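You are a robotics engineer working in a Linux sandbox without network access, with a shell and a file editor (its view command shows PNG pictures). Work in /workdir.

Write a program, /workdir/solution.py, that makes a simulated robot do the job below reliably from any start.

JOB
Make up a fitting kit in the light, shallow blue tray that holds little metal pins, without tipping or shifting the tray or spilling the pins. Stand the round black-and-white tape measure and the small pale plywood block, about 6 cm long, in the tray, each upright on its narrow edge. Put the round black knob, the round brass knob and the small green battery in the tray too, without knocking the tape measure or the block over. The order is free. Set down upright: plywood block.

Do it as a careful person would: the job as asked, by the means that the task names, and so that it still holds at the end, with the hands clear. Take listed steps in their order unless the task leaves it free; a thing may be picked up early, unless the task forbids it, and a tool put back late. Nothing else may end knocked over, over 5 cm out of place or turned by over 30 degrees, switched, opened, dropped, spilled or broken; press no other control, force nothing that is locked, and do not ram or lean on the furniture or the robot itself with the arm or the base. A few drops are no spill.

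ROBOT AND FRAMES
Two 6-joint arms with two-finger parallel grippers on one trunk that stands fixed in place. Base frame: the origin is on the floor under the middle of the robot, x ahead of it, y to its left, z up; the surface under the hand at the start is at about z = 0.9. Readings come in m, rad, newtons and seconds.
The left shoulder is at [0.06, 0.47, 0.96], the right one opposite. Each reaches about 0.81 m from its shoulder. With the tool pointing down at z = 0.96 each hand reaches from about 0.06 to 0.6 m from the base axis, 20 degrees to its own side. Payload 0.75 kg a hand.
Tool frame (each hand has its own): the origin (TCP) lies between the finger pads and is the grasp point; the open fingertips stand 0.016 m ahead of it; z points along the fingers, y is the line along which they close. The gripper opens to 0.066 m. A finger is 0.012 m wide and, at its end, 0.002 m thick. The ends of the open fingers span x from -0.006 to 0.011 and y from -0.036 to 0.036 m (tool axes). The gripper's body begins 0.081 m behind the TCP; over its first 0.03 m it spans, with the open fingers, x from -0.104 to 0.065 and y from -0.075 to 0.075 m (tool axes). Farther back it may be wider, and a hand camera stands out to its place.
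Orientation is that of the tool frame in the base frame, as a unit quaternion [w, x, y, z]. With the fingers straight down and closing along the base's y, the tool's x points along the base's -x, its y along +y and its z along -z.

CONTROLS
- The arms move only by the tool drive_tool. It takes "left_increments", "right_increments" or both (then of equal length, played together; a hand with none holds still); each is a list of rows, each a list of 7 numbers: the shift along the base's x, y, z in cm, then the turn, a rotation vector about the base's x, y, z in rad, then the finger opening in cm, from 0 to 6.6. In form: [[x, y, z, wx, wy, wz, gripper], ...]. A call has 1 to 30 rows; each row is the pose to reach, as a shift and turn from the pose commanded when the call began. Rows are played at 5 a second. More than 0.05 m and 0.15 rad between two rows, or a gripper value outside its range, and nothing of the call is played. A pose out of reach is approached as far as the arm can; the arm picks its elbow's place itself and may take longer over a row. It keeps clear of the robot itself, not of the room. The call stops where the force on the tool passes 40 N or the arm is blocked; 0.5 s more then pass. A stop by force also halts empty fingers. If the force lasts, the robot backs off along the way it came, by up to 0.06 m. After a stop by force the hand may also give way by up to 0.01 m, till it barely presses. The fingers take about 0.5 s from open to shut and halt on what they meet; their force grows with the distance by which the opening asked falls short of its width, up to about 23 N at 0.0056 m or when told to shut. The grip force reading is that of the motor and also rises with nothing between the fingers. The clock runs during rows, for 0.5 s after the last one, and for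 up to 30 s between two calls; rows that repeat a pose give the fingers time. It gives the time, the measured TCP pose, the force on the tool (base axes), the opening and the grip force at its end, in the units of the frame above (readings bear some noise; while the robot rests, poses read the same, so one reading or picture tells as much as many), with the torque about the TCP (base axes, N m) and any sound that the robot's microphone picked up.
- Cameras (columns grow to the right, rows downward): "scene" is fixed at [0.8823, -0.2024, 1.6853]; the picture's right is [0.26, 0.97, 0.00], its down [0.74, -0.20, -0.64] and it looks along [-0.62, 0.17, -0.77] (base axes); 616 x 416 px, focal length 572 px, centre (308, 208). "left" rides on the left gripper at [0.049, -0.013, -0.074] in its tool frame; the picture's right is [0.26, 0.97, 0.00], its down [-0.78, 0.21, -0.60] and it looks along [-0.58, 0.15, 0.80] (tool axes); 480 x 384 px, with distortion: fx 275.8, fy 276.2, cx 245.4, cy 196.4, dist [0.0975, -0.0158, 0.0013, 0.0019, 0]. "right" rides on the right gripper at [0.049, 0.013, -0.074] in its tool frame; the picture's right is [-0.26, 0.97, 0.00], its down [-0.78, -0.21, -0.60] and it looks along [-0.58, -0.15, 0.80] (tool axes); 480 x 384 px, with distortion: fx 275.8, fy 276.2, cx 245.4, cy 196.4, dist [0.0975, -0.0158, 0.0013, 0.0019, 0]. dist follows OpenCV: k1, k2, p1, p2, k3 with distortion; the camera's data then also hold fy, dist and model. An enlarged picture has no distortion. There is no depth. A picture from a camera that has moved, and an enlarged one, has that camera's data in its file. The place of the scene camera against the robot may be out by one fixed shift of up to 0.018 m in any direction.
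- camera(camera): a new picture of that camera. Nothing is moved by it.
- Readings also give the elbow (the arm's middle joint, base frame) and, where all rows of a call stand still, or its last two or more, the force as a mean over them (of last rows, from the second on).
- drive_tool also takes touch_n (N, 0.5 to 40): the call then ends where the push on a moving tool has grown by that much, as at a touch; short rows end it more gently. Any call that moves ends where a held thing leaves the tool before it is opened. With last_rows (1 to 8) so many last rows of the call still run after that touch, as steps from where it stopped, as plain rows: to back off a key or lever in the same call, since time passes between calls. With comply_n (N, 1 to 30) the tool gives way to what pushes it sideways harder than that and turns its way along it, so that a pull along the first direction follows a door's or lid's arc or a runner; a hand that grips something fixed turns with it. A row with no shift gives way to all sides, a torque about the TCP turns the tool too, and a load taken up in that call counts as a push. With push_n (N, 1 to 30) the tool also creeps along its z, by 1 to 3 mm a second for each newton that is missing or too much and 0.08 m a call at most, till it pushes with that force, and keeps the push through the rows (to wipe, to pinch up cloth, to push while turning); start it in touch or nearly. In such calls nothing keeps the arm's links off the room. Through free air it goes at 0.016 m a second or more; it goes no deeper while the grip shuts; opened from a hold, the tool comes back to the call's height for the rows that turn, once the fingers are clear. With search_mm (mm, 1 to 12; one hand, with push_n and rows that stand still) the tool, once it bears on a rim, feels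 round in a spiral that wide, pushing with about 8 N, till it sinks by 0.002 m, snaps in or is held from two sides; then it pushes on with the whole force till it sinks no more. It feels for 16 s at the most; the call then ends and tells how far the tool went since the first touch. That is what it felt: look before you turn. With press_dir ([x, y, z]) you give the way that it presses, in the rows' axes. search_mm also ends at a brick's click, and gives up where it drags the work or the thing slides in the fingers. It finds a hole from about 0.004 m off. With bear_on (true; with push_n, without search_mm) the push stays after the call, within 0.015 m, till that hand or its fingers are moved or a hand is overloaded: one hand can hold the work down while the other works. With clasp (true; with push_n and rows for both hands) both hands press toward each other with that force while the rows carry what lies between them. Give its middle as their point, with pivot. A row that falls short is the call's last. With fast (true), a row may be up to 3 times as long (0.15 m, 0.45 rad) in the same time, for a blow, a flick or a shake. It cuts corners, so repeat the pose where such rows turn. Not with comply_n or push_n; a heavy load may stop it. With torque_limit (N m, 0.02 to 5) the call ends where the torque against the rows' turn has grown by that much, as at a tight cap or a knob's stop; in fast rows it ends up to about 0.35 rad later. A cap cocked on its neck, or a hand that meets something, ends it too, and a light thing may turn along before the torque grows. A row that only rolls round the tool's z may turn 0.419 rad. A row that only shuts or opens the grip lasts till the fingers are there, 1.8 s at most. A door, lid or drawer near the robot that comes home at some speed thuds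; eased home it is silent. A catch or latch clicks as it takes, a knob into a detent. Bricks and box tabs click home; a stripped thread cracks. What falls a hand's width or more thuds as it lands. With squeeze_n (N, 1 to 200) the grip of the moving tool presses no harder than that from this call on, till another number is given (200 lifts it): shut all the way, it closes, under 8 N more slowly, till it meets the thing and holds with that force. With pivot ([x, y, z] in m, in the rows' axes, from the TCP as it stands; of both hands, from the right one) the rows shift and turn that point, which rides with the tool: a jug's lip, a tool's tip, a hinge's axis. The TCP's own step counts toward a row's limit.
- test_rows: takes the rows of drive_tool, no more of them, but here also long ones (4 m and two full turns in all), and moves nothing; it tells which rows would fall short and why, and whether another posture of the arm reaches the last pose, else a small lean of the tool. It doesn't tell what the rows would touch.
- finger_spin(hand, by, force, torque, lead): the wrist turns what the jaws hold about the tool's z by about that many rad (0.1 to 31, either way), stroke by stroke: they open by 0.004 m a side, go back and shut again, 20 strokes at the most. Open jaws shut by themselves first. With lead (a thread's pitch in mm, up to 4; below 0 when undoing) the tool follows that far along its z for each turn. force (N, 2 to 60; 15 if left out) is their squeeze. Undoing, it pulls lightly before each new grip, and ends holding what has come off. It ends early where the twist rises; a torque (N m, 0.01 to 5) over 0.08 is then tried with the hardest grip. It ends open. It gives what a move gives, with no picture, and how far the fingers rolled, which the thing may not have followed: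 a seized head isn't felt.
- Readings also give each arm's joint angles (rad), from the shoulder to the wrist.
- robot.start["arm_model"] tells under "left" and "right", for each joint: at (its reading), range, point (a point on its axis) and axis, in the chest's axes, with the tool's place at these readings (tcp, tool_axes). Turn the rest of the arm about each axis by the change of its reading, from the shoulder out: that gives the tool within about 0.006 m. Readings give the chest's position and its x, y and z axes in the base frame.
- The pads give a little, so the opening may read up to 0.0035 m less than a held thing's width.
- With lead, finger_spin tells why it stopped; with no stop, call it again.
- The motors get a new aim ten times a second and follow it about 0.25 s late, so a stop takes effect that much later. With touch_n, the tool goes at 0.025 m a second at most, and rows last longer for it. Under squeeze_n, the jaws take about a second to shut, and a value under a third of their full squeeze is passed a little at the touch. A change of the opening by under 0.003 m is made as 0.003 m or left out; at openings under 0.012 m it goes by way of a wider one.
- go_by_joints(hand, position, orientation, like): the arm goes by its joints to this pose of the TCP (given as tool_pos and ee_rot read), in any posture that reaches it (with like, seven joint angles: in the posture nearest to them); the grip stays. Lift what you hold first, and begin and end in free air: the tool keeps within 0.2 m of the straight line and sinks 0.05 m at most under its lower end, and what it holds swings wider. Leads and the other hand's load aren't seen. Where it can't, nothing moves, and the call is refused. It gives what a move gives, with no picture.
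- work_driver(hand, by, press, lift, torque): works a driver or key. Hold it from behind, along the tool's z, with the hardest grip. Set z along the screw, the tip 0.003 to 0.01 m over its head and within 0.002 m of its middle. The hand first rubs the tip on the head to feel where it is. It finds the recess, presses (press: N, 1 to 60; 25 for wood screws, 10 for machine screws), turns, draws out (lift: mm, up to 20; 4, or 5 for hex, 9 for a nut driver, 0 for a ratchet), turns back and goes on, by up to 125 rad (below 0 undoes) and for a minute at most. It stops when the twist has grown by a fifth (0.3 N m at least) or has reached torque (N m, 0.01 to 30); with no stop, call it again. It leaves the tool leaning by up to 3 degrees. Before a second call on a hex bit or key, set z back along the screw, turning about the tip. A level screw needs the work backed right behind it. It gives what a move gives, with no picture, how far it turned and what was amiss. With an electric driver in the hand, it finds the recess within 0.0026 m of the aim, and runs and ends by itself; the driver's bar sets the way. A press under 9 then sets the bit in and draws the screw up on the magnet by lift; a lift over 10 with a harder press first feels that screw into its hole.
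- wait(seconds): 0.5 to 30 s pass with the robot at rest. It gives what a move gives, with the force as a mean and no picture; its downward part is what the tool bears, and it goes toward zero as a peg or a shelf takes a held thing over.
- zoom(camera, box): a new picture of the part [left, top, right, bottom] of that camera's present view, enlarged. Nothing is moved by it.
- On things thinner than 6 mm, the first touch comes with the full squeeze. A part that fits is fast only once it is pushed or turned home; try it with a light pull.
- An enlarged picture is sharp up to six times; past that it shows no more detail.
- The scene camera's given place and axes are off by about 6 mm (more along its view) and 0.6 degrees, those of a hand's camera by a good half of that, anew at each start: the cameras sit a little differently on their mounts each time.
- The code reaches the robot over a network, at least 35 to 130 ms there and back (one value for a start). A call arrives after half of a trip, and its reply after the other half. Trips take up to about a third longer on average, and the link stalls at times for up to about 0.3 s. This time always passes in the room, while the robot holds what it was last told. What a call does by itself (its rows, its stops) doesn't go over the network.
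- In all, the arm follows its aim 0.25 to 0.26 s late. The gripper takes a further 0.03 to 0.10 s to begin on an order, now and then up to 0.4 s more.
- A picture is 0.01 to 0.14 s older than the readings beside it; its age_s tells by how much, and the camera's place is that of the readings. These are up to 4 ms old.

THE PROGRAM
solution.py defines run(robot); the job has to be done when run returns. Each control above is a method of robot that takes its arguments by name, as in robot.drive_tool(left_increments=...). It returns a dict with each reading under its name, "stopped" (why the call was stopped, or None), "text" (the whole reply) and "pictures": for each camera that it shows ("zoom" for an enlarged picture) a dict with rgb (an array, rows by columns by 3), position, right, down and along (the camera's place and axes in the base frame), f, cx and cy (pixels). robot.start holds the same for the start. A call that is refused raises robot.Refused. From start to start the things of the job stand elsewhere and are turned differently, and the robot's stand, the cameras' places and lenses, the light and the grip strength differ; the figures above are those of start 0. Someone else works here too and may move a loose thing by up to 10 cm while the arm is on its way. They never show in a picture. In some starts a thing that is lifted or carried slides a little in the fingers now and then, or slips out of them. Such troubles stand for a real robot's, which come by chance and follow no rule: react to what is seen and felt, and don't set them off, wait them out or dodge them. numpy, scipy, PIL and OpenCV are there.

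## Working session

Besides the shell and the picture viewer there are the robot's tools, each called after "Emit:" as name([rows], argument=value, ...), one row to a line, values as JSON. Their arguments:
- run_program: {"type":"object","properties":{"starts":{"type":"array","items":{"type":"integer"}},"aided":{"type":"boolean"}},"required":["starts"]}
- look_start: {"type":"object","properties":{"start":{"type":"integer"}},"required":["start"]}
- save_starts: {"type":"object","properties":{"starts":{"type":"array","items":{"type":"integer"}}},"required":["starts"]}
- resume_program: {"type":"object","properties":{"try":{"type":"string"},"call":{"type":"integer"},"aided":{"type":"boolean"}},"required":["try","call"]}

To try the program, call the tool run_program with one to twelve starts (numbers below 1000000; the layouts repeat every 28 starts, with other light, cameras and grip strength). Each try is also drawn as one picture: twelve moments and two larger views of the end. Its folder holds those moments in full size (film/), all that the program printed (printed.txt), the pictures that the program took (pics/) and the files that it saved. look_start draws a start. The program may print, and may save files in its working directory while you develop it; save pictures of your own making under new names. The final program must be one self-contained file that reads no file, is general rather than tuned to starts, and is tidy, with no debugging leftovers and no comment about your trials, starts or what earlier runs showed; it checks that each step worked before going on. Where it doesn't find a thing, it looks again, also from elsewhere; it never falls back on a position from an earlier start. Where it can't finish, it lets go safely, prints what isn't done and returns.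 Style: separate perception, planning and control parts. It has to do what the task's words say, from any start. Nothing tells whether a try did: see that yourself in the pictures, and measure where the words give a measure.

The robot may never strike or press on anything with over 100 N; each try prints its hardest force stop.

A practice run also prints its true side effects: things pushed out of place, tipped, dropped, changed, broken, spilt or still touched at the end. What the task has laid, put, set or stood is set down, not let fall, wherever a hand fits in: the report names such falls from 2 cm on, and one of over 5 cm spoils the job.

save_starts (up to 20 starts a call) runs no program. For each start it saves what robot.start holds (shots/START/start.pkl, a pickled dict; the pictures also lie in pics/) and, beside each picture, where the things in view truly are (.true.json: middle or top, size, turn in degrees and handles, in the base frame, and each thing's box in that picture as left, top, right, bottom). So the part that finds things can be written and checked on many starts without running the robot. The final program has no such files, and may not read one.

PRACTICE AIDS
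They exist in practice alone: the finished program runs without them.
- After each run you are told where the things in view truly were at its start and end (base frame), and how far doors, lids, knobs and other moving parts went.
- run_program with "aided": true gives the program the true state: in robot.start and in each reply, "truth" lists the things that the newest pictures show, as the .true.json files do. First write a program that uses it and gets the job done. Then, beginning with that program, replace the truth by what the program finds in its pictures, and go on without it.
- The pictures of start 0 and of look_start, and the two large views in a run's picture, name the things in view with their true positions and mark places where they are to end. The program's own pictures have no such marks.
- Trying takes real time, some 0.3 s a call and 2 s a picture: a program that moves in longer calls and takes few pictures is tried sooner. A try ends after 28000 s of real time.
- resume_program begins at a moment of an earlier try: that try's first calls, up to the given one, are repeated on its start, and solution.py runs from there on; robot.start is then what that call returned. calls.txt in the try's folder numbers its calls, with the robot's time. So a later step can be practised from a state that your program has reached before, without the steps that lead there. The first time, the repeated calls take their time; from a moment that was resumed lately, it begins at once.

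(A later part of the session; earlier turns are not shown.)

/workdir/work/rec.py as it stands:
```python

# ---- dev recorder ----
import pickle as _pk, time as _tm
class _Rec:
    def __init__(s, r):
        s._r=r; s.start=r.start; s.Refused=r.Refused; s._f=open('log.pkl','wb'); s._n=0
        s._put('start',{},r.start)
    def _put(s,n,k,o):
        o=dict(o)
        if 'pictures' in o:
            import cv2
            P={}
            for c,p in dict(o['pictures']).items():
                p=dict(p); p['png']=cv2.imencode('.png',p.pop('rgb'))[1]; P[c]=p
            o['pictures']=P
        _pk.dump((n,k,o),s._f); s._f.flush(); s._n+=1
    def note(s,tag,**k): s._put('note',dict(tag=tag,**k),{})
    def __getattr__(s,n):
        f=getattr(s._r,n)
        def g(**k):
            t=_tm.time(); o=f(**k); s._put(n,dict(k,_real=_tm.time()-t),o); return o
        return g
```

View /workdir/work/p.png

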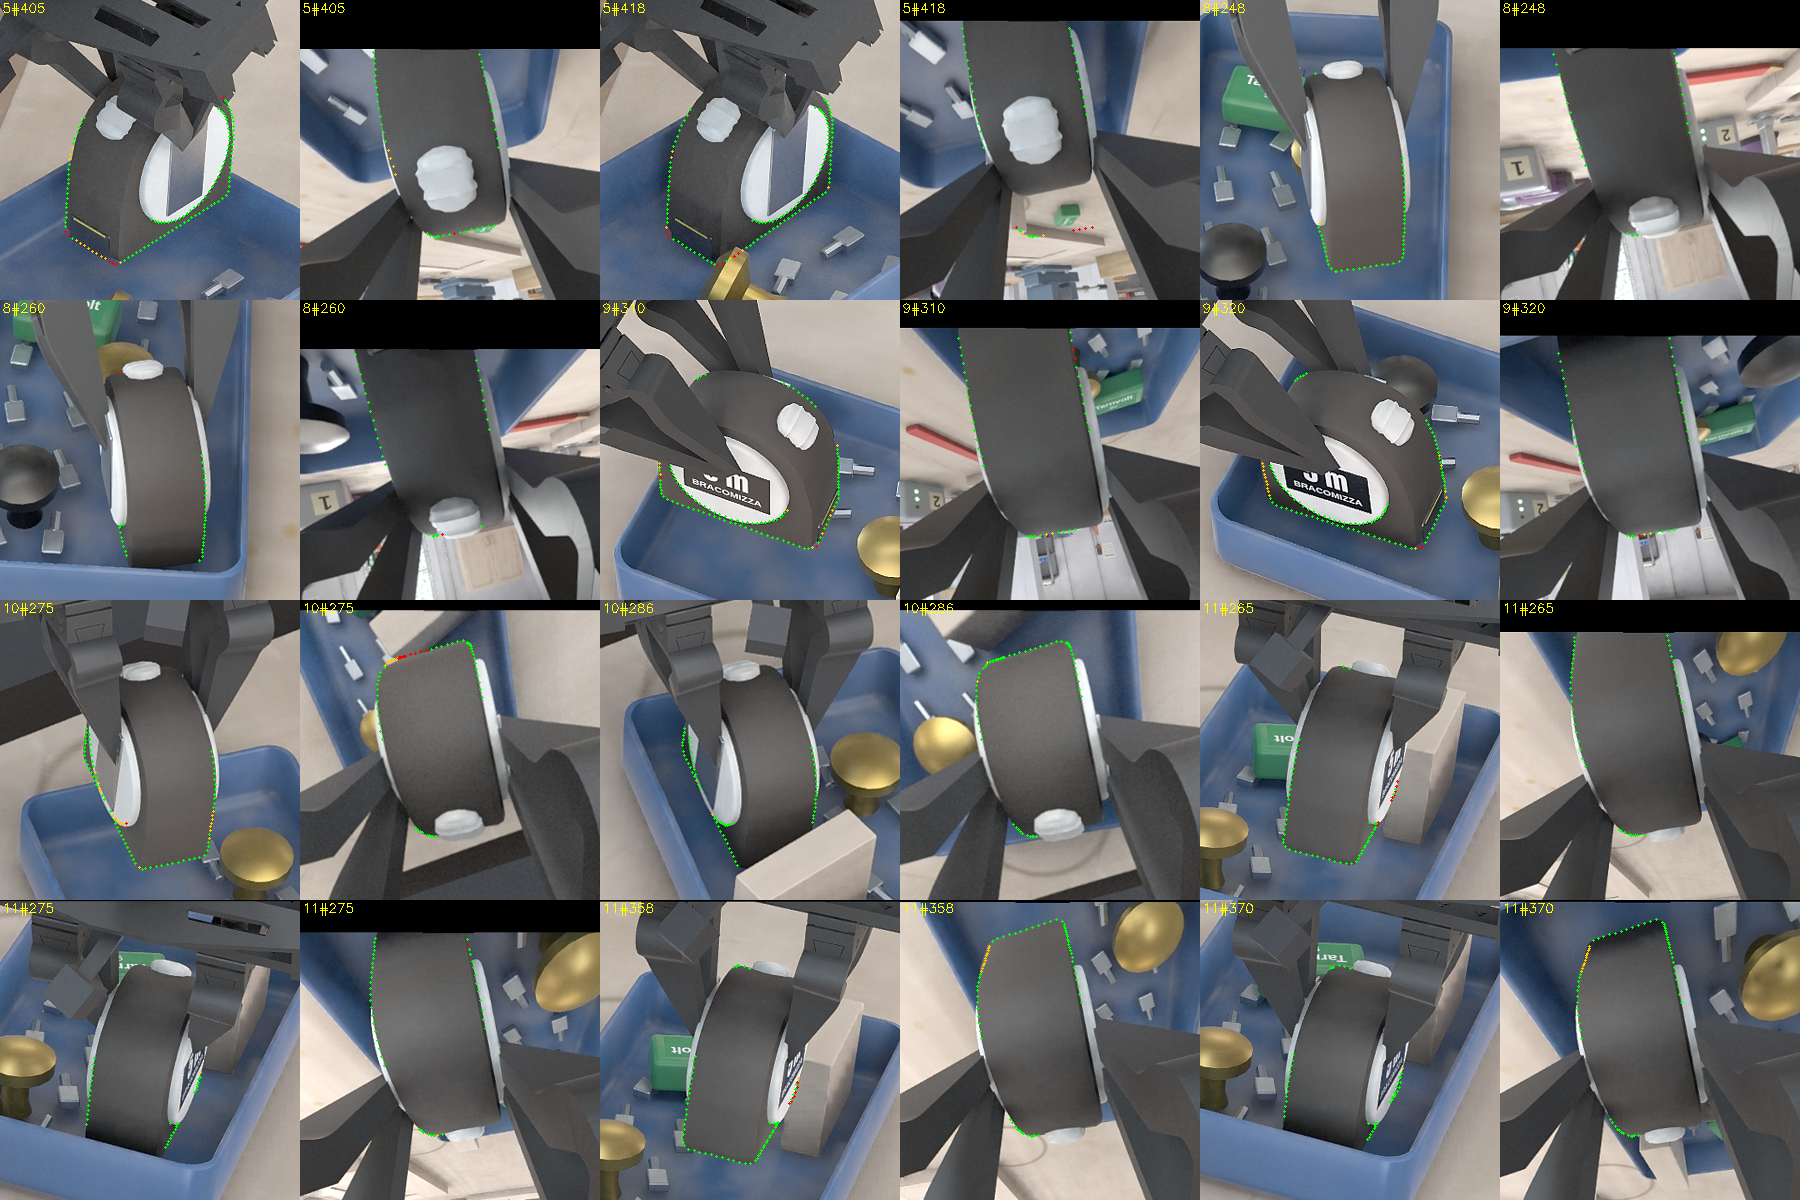

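```bash
cd /workdir && ls && ls work src && wc -l src/* && cat build.sh && cat src/00_head.py
```

```text
__pycache__
build.sh
pics
runs
shots
solution.py
src
start0
work
src:
00_head.py
10_shapes.py
20_view.py
30_survey.py
40_lookout.py
50_plan.py
60_arm.py
70_job.py

work:
a.png
ana.py
arm0.py
b.png
b.txt
c.png
carve.py
common.py
ctl.py
dev.py
ed.py
err.pkl
err1.py
err2.py
err3.py
err4.py
err5.py
ex1.py
ex2.py
ex3.py
ex4.py
f1.py
f2.py
f3.py
fingerfit.py
kin.py
lag.pkl
lagfit.py
lib.py
loads.py
m0.png
m1.png
m2.png
mkviews.py
p.png
p1.png
pics.py
pinmap.pkl
pins.png
plantest.py
pnp.py
q1.py
q2.py
q3.py
rec.py
replay.py
sag.py
shapefit.py
shapefit2.py
shapefit3.py
src_v1
summ.py
t1.py
t2.py
t3.py
v1.py
v2.py
views.pkl
views2.pkl
  184 src/00_head.py
  219 src/10_shapes.py
  271 src/20_view.py
  130 src/30_survey.py
  256 src/40_lookout.py
  394 src/50_plan.py
  124 src/60_arm.py
  184 src/70_job.py
 1762 total
#!/bin/sh
cd /workdir
if [ "$1" = final ]; then cat src/*.py > solution.py; else cat src/*.py work/rec.py work/dev.py $1 > solution.py; fi
python -m py_compile solution.py; wc -l solution.py
"""Make up a fitting kit: five small things go into the blue pin tray.

Perception  fits the known outlines of the tray and of the things to the pictures, and solves for
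            their places together with the errors of the cameras and of the arms' readings.
Planning    shares out the bare part of the tray's floor, and looks for grasps and paths that are
            within reach and clear of everything else.
Control     drives the soft joints through their friction, picks, carries and sets down, and
            checks every step.
"""
from dataclasses import dataclass, replace
from functools import cache

import cv2
import numpy as np
from scipy import ndimage
from scipy.linalg import block_diag
from scipy.spatial import ConvexHull
from scipy.spatial.transform import Rotation

MM = 1e-3
DEG = np.pi / 180
UP = np.array([0.0, 0.0, 1.0])
HANDS = ("left", "right")
BENCH_Z = 0.9
FULL_OPENING = 66 * MM


# ======================================================================================
# Geometry. A pose is a 4 x 4 matrix; a twist is a shift followed by a rotation vector.
# ======================================================================================

def rotation(vector):
    return cv2.Rodrigues(np.asarray(vector, float))[0]


def rotation_vector(matrix):
    skew = 0.5 * np.array([matrix[2, 1] - matrix[1, 2], matrix[0, 2] - matrix[2, 0], matrix[1, 0] - matrix[0, 1]])
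    sine, cosine = np.sqrt(skew @ skew), 0.5 * (np.trace(matrix) - 1)
    if cosine < -0.9:
        return Rotation.from_matrix(matrix).as_rotvec()
    return skew * (np.arctan2(sine, cosine) / sine if sine > 1e-9 else 1.0)


def turn_about(axis, angle):
    """Rotation matrices about coordinate axis 0, 1 or 2, for one angle or an array of them."""
    angle = np.asarray(angle, float)
    first, second = (axis + 1) % 3, (axis + 2) % 3
    matrix = np.zeros(angle.shape + (3, 3))
    matrix[..., axis, axis] = 1
    matrix[..., first, first] = matrix[..., second, second] = np.cos(angle)
    matrix[..., second, first] = np.sin(angle)
    matrix[..., first, second] = -np.sin(angle)
    return matrix


def make_pose(position=(0, 0, 0), axes=np.eye(3)):
    position, axes = np.asarray(position, float), np.asarray(axes, float)
    pose = np.zeros(np.broadcast_shapes(position.shape[:-1], axes.shape[:-2]) + (4, 4))
    pose[..., :3, :3], pose[..., :3, 3], pose[..., 3, 3] = axes, position, 1
    return pose


def inverse(pose):
    axes = np.swapaxes(pose[..., :3, :3], -1, -2)
    return make_pose(-(axes @ pose[..., :3, 3:])[..., 0], axes)


def transform(pose, points):
    return points @ np.swapaxes(pose[..., :3, :3], -1, -2) + pose[..., None, :3, 3]


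def shifted(pose, shift):
    return make_pose(pose[..., :3, 3] + shift, pose[..., :3, :3])


def twisted(pose, twist):
    """The pose shifted, and turned about its own origin, along the axes of its parent frame."""
    return make_pose(pose[:3, 3] + twist[:3], rotation(twist[3:6]) @ pose[:3, :3])


def twist_between(start, end):
    return np.concatenate([end[:3, 3] - start[:3, 3], rotation_vector(end[:3, :3] @ start[:3, :3].T)])


def lever(arm):
    """The matrix that carries a twist over to a point at the end of this lever arm."""
    matrix = np.eye(6)
    matrix[:3, 3:] = [[0, arm[2], -arm[1]], [-arm[2], 0, arm[0]], [arm[1], -arm[0], 0]]
    return matrix


def level_pose(position, yaw):
    return make_pose(position, turn_about(2, yaw))


def yaw_of(pose):
    """The turn about the vertical, read from the y axis, which stays level when a tool leans."""
    return np.arctan2(-pose[..., 0, 1], pose[..., 1, 1])


def tilt_of(pose):
    return np.arccos(np.clip(pose[2, 2], -1, 1))


def bearing(vectors):
    return np.arctan2(vectors[..., 1], vectors[..., 0])


def length(vectors):
    return np.linalg.norm(vectors, axis=-1)


def wrapped(angle, period=2 * np.pi):
    return (angle + period / 2) % period - period / 2


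def grid(*ranges):
    """All combinations of the given values, one to a row."""
    return np.stack(np.meshgrid(*ranges, indexing="ij"), -1).reshape(-1, len(ranges))


class Kinematics:
    """Closed-form kinematics of one arm: waist, shoulder, elbow and a spherical wrist."""

    MOVING = [0, 1, 3, 4, 5, 6]
    AXES = [2, 1, 1, 2, 1, 2]

    def __init__(self, start, hand):
        model = start["arm_model"][hand]
        at, points, axes, limits = (np.array(model[key])[self.MOVING] for key in ("at", "point", "axis", "range"))
        points = np.vstack([points, model["tcp"]]) + start["chest position"]
        for joint in range(6):
            back = rotation(-at[joint] * axes[joint] / length(axes[joint]))
            points[joint + 1:] = (points[joint + 1:] - points[joint]) @ back.T + points[joint]
            axes[joint + 1:] = axes[joint + 1:] @ back.T
        self.signs = np.sign(axes[np.arange(6), self.AXES])
        self.limits = np.sort(limits * self.signs[:, None], axis=1)
        self.shoulder = points[1]
        self.upper_arm = (points[2] - points[1]) * [1, 0, 1]
        self.forearm = length(points[4] - points[2])
        self.hand = length(points[6] - points[4])
        self.straight = np.arctan2(self.upper_arm[0], self.upper_arm[2])

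    def from_reading(self, angles):
        return np.array(angles)[self.MOVING] * self.signs

    def chain(self, joints):
        """The tool's pose, and a point on the axis and the axis of each joint."""
        frames = [np.eye(3)]
        for axis, angle in zip(self.AXES, joints):
            frames.append(frames[-1] @ turn_about(axis, angle))
        elbow = self.shoulder + frames[2] @ self.upper_arm
        wrist = elbow + frames[3][:, 2] * self.forearm
        points = np.array([self.shoulder, self.shoulder, elbow, wrist, wrist, wrist])
        axes = np.array([frame[:, axis] for frame, axis in zip(frames[1:], self.AXES)])
        return make_pose(wrist + frames[6][:, 2] * self.hand, frames[6]), points, axes

    def forward(self, joints):
        return self.chain(joints)[0]

    def solve(self, poses):
        """Elbow-up joint angles for one or many tool poses; out of reach, the elbow comes out straight."""
        wrist = poses[..., :3, 3] - poses[..., :3, 2] * self.hand - self.shoulder
        upper = length(self.upper_arm)
        cosine = (length(wrist) ** 2 - upper ** 2 - self.forearm ** 2) / (2 * upper * self.forearm)
        bend = np.arccos(np.clip(cosine, -1, 1))
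        waist = bearing(wrist)
        shoulder = (np.arctan2(length(wrist[..., :2]), wrist[..., 2]) - self.straight
                    - np.arctan2(self.forearm * np.sin(bend), upper + self.forearm * np.cos(bend)))
        elbow = bend + self.straight
        rest = turn_about(1, -shoulder - elbow) @ turn_about(2, -waist) @ poses[..., :3, :3]
        return np.stack([waist, shoulder, elbow, np.arctan2(rest[..., 1, 2], rest[..., 0, 2]),
                         np.arccos(np.clip(rest[..., 2, 2], -1, 1)), np.arctan2(rest[..., 2, 1], -rest[..., 2, 0])], -1)

    def slack(self, joints):
        """How far (rad) the joints are from their limits and from singular postures; below 0 they won't do."""
        low = np.maximum(self.limits[:, 0] + 0.08, [-1.6, -1.2, self.straight + 0.2, -1.7, 0.3, -np.pi])
        high = np.minimum(self.limits[:, 1] - 0.08, [1.6, 1.2, 2.7, 1.7, np.pi, np.pi])
        return np.minimum(joints - low, high - joints).min(-1)


def tool_axes(heading, lean):
    """Tool axes with the fingers down, leaning by `lean` toward `heading`; the camera looks that way."""
    return turn_about(2, heading) @ turn_about(1, np.pi - np.asarray(lean))
```

```bash
cd /workdir && cat src/60_arm.py
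```

```text
# ======================================================================================
# Control, part 1: one arm.
# Each soft joint sags under the arm's weight and trails its command by its friction, so the
# command has to lead it by that much, and to let up once it has arrived.
# ======================================================================================

class Setback(Exception):
    """A step did not work out."""


class Slipped(Setback):
    """The load has left the fingers."""


class Arm:
    GIVE = np.array([5, 7, 4.4, 25, 11, 40]) * 1e-3  # rad per N m
    ROW_TIME = 0.2
    TURN_RADIUS = 0.22  # a turn takes as long as a shift along an arc of this radius

    def __init__(self, robot, survey, hand):
        self.robot, self.survey, self.hand = robot, survey, hand
        self.kinematics = survey.kinematics[hand]
        self.opening = FULL_OPENING
        self.load, self.load_pose, self.load_width = None, None, 0.0
        self.trim = np.zeros((2, 6))  # learnt extra lead of each joint, going down and going up
        self.aim = self.read(robot.start)

    @property
    def pose(self):
        return self.survey.tool_pose(self.hand, self.joints)

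    def read(self, reply):
        """Take in the readings; gives the commanded joint angles that the motors' torques speak of."""
        self.joints = self.kinematics.from_reading(reply[f"{self.hand}_joint angles"])
        self.width = reply[f"{self.hand}_width"]
        _, points, axes = self.kinematics.chain(self.joints)
        force = reply.get(f"{self.hand}_mean force", reply[f"{self.hand}_wrist_force"])
        torques = np.cross(axes, points[4] - points) @ force + axes @ reply[f"{self.hand}_wrist_torque"]
        return self.joints - self.GIVE * torques - self.sag(self.joints)

    def sag(self, joints, load=None):
        """How far the joints give under the load, and under that part of the arm's mass which the motors don't offset."""
        tool, points, axes = self.kinematics.chain(joints)
        masses = ((0.3, points[2], 2), (0.19, points[4], 3), (0.27, tool[:3] @ [-0.015, 0, -0.11, 1], 6),
                  (load.mass if load else 0.0, tool[:3, 3], 6))
        return self.GIVE * sum((axes * np.cross(place - points, -9.81 * mass * UP)).sum(1) * (np.arange(6) < bearers)
                               for mass, place, bearers in masses)

    def lead(self, joints, directions):
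        """How far the command must be from the joints to keep them going in these directions (0 for at rest)."""
        reach = length((self.kinematics.chain(joints)[1][4] - self.kinematics.shoulder)[:2])
        down = self.trim[0] - np.array([1.7, 12 + 28 * reach, 7.5, 2.7, 4, 2]) * 1e-3
        up = self.trim[1] + np.array([1.7, 7 + 15 * reach, 7.5, 2.7, 4, 2]) * 1e-3
        return np.select([directions < 0, directions > 0], [down, up], self.trim.mean(0)) - self.sag(joints, self.load)

    def drive(self, aims):
        """Play the joint aims as rows, with rows put in wherever a step would be too long."""
        poses, steps = [self.kinematics.forward(self.aim)], [self.aim]
        for aim in aims:
            twist = twist_between(poses[-1], self.kinematics.forward(aim))
            count = 1 + int(max(length(twist[:3]) / 0.045, length(twist[3:]) / 0.135))
            steps += list(np.linspace(steps[-1], aim, count + 1)[1:])
            poses += [self.kinematics.forward(step) for step in steps[-count:]]
        for first in range(0, len(steps) - 1, 30):
            rows = [[*map(float, twist_between(poses[first], pose) * [100, 100, 100, 1, 1, 1]), round(self.opening * 100, 3)]
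                    for pose in poses[first + 1:first + 31]]
            reply = self.robot.drive_tool(**{f"{self.hand}_increments": rows})
            felt, sent = self.read(reply), steps[first + len(rows)]
            self.aim = felt if reply["stopped"] else sent + 0.1 * (felt - sent)
            if self.load and self.width < self.load_width - 6 * MM:
                raise Slipped(f"the {self.load.name} slipped out of the fingers")
            if reply["stopped"]:
                raise Setback(f"the {self.hand} arm was stopped: {reply['stopped']}")

    def follow(self, poses, speed, learn=True):
        """Go through the true tool poses, easing in and out. Without `learn`, the end may be held up by a touch."""
        poses = np.array([self.pose, *poses])
        twists = np.array([twist_between(a, b) for a, b in zip(poses, poses[1:])])
        marks = np.append(0, np.cumsum(np.maximum(length(twists[:, :3]), self.TURN_RADIUS * length(twists[:, 3:])) + 1e-9))
        count = 2 + int(marks[-1] / (speed * self.ROW_TIME))
        paces = np.minimum(np.minimum(np.arange(count) + 0.6, np.arange(count, 0, -1) - 0.4), 2)
        waypoints = np.vstack([self.joints, self.survey.joints_for(self.hand, poses[1:])])
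        path = np.array([np.interp(np.cumsum(paces) / paces.sum() * marks[-1], marks, angles) for angles in waypoints.T]).T
        aims, reached, directions = [], self.joints, np.zeros(6)
        for joints in path:
            moves = np.abs(joints - reached) > 7e-4
            directions, reached = np.where(moves, np.sign(joints - reached), directions), np.where(moves, joints, reached)
            aims.append(joints + self.lead(joints, directions))
        taut = aims[0] - path[0] + self.joints
        self.drive([taut, *aims, aims[-1], aims[-1], path[-1] + self.lead(path[-1], np.zeros(6))])
        if learn:
            short = np.clip(path[-1] - self.joints, -0.006, 0.006)
            self.trim = np.clip(self.trim + 0.5 * short * [directions < 0, directions > 0], -0.012, 0.012)

    def go(self, goal, speed, learn=True):
        """Go straight to the goal; gives the shift that is still missing."""
        start = self.pose
        twist = twist_between(start, goal)
        self.follow([twisted(start, twist * share) for share in np.linspace(0, 1, 9)[1:]], speed, learn)
        return (goal - self.pose)[:3, 3]

    def settle(self, goal, tolerance=0.8 * MM):
        for _ in range(4):
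            if length((goal - self.pose)[:3, 3] * [1, 1, 0.4]) < tolerance:
                return
            self.go(goal, 0.04)

    def touch_down(self, goal, deepest):
        """Lower the tool toward the goal and on, step by step, till something holds it up."""
        for depth in np.append(np.arange(0, deepest - 1 * MM, 3 * MM), deepest):
            height = self.pose[2, 3]
            short = -self.go(shifted(goal, -depth * UP), 0.02, learn=False)[2]
            if short > 2 * MM and height - self.pose[2, 3] < 1.2 * MM:
                return

    def set_opening(self, opening):
        self.opening = float(np.clip(opening, 0, FULL_OPENING))
        self.drive([self.aim] * 3)

    def let_go(self, opening):
        self.load = None
        self.set_opening(opening)
```

```bash
cd /workdir && cat src/70_job.py
```

```text
# ======================================================================================
# Control, part 2: the job.
# ======================================================================================

TRAVEL_SPEED, CARRY_SPEED, CLOSE_SPEED, TOUCH_SPEED = 0.16, 0.12, 0.05, 0.02
TRIES_PER_THING = 7


class Job:
    def __init__(self, robot):
        self.survey = Survey(robot.start)
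        self.arms = {hand: Arm(robot, self.survey, hand) for hand in HANDS}
        self.lookout = Lookout(robot, self.survey, self.arms)
        self.planner = Planner(self.survey, self.lookout)

    def done(self, thing):
        return self.lookout.in_tray(thing) and thing.stay.confirmed and (thing.stands or not thing.must_stand)

    def travel(self, arm, goal):
        """Rise and go across to the goal, or to just above it if something is that high."""
        points = hand_points(arm.hand, arm.width)
        if arm.load:
            points = np.vstack([points, transform(arm.load_pose, np.vstack([arm.load.shape.ground_plan(), arm.load.shape.corners[::3]]))])
        path = plan_path(self.survey, arm.hand, arm.pose, goal, points, self.lookout.resting(), RIM_HEIGHT if arm.load else TALLEST)
        if path is None:
            raise Setback(f"the {arm.hand} arm has no clear way")
        if path[0, 2, 3] > arm.pose[2, 3] + 2 * MM:
            arm.go(path[0], CLOSE_SPEED)
        arm.follow(path[1:], CARRY_SPEED if arm.load else TRAVEL_SPEED)

    def park(self, arm):
        side = np.sign(arm.kinematics.shoulder[1])
        self.travel(arm, make_pose(arm.kinematics.shoulder + [0.24, side * 0.13, 0.16], tool_axes(0, 0)))
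        if arm.opening < FULL_OPENING:
            arm.set_opening(FULL_OPENING)

    def calibrate(self, arm):
        """Look at the tray from several sides, to learn the arm's errors and where the pins lie."""
        tray, views = self.lookout.tray, []
        for _ in range(5):
            poses = viewing_poses(self.survey, arm.hand, tray.middle)
            poses = [pose for pose in poses if all(length((pose @ self.survey.mounts[arm.hand] - view.pose)[:3, 3]) > 0.04 for view in views)]
            if poses:
                self.travel(arm, most_telling(self.survey, arm.hand, np.array(poses), tray, self.lookout.pins))
                views.append(self.lookout.hand_view(arm.hand))
                self.lookout.track(tray, views[-1])
        for view in views:
            self.lookout.confirm(tray, view, may_have_moved=False)
        self.park(arm)

    def look_by_hand(self, thing, centre):
        """Look for the thing around the centre with the hands' cameras, from either side."""
        for arm in sorted(self.arms.values(), key=lambda arm: length(centre - arm.kinematics.shoulder)):
            poses = viewing_poses(self.survey, arm.hand, centre)
            seen = False
            for side in (-1, 1) if len(poses) else ():
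                eyes = (poses @ self.survey.mounts[arm.hand])[:, :3, 3] - centre
                turns = wrapped(yaw_of(poses) - bearing(centre - arm.kinematics.shoulder))
                self.travel(arm, poses[np.argmax(eyes[:, 2] / length(eyes) ** 2 + 0.7 * side * turns)])
                view = self.lookout.hand_view(arm.hand)
                seen = (thing.stay and self.lookout.confirm(thing, view)) or self.lookout.search(thing, [(view, centre)], WORK_SPAN)
                if seen:
                    break
            self.park(arm)
            if seen:
                return True
        return False

    def find(self, things):
        """Look for those that aren't accounted for: near their last place, then all over the bench."""
        for thing in things:
            if thing.stay and not thing.stay.confirmed:
                self.look_by_hand(thing, np.append(thing.pose[:2, 3], BENCH_Z))
        for thing in self.lookout.search_bench([thing for thing in things if not (thing.stay and thing.stay.confirmed)]):
            any(self.look_by_hand(thing, centre) for centre in WORK_AREA)

    def pick(self, transfer):
        thing, grip, arm = transfer.thing, transfer.grip, self.arms[transfer.grip.hand]
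        self.travel(arm, transfer.source @ grip.backed_off())
        if moved := self.lookout.track_all(arm.hand):
            raise Setback(f"the {moved[0].name} is no longer where it was")
        arm.go(transfer.source @ grip.backed_off(), CLOSE_SPEED)
        if not self.lookout.track(thing, self.lookout.hand_view(arm.hand)):
            raise Setback(f"the {thing.name} is no longer where it was")
        source = transfer.source
        arm.set_opening(grip.opening + 4 * MM)
        arm.settle(source @ grip.backed_off(0.8))
        for share, speed in ((0.2, CLOSE_SPEED), (0, TOUCH_SPEED)):
            if length(arm.go(source @ grip.backed_off(share), speed)) > 6 * MM:
                raise Setback(f"the fingers met something on their way to the {thing.name}")
        arm.settle(source @ grip.pose, 1.2 * MM)
        arm.set_opening(0)
        if abs(arm.width - grip.width) > 10 * MM:
            arm.set_opening(grip.opening)
            raise Setback(f"the fingers missed the {thing.name}")
        arm.load, arm.load_width = thing, arm.width
        arm.load_pose = shifted(inverse(grip.pose), (inverse(arm.pose) @ source @ grip.pose)[:3, 3] * [1, 0, 1])
        thing.shape, thing.stay = grip.shape, None

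    def landing(self, arm, transfer):
        pose = self.planner.landing(transfer, arm.load_pose)
        if pose is None:
            raise Setback(f"there is no room to set the {transfer.thing.name} down")
        return pose

    def place(self, transfer):
        arm, tray = self.arms[transfer.grip.hand], self.lookout.tray
        tray_before = tray.pose
        self.travel(arm, self.landing(arm, transfer))
        self.lookout.track_load(arm)
        self.lookout.track_all(arm.hand)
        if transfer.into_tray:
            target = tray.pose @ inverse(tray_before) @ transfer.target
            transfer = replace(transfer, target=level_pose(target[:3, 3], yaw_of(target)))
        goal = self.landing(arm, transfer)
        if length((goal - arm.pose)[:2, 3]) > 10 * MM:
            self.travel(arm, goal)
        arm.settle(shifted(goal, (arm.pose[2, 3] - goal[2, 3] - 8 * MM) * UP), 1.5 * MM)
        if length(arm.go(shifted(goal, 10 * MM * UP), CLOSE_SPEED)) > 8 * MM:
            raise Setback(f"the {transfer.thing.name} met something on its way down")
        self.lookout.track_load(arm)
        goal = self.landing(arm, transfer)
        arm.settle(shifted(goal, 5 * MM * UP), 1.1 * MM)
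        finger_room = transform(goal, hand_points(arm.hand, arm.width))[:, 2].min() - transfer.target[2, 3]
        arm.touch_down(goal, np.clip(finger_room, 3 * MM, 9 * MM))
        self.release(arm)

    def release(self, arm):
        thing, pose = arm.load, arm.pose @ arm.load_pose
        arm.let_go(arm.load_width + 2 * SIDE_PLAY + 2 * MM)
        floor = BENCH_Z + FLOOR_HEIGHT * (tray_margin(self.lookout.tray.pose, pose[:3, 3]) > 0)
        self.lookout.expect(thing, thing.shape, level_pose([*pose[:2, 3], np.clip(pose[2, 3], floor, floor + PIN_HEIGHT)], yaw_of(pose)))
        arm.go(shifted(arm.pose, 25 * MM * UP), CLOSE_SPEED)

    def carry_out(self, transfer):
        """Pick and place. After a setback, whatever is still in the hand goes back to where it came from."""
        arm, source = self.arms[transfer.grip.hand], transfer.source
        came_from_tray = self.lookout.in_tray(transfer.thing)
        try:
            self.pick(transfer)
            self.place(transfer)
        except Setback as setback:
            print(f"Setback: {setback}.")
            if isinstance(setback, Slipped):
                self.release(arm)
            elif arm.load:
                self.place(replace(transfer, target=level_pose(source[:3, 3], yaw_of(source)), into_tray=came_from_tray))
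        self.park(arm)

    def work(self):
        lookout = self.lookout
        for arm in self.arms.values():
            self.park(arm)
        lookout.search_bench([lookout.tray, *lookout.things], level=True)
        self.find([lookout.tray])
        if not lookout.tray.stay:
            raise Setback("the tray is nowhere to be seen")
        for arm in self.arms.values():
            self.calibrate(arm)
        self.find(lookout.things)
        self.planner.footholds = [thing.middle for thing in lookout.resting()]
        tries = dict.fromkeys(lookout.resting(), TRIES_PER_THING)
        while True:
            lookout.track_all()
            self.find([thing for thing in tries if tries[thing]])
            for thing in tries:
                tries[thing] *= thing.stay.confirmed
            transfer = self.planner.next_transfer([thing for thing in tries if tries[thing] and not self.done(thing)])
            if transfer is None:
                return
            tries[transfer.thing] -= 1
            self.carry_out(transfer)


def run(robot):
    job = Job(robot)
    try:
        job.work()
    except Setback as setback:
        print(f"Stopped: {setback}.")
    left_over = [thing.name for thing in job.lookout.things if not (job.lookout.tray.stay and job.done(thing))]
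    print(f"Not done: {', '.join(left_over)}." if left_over else "The kit is complete.")
```

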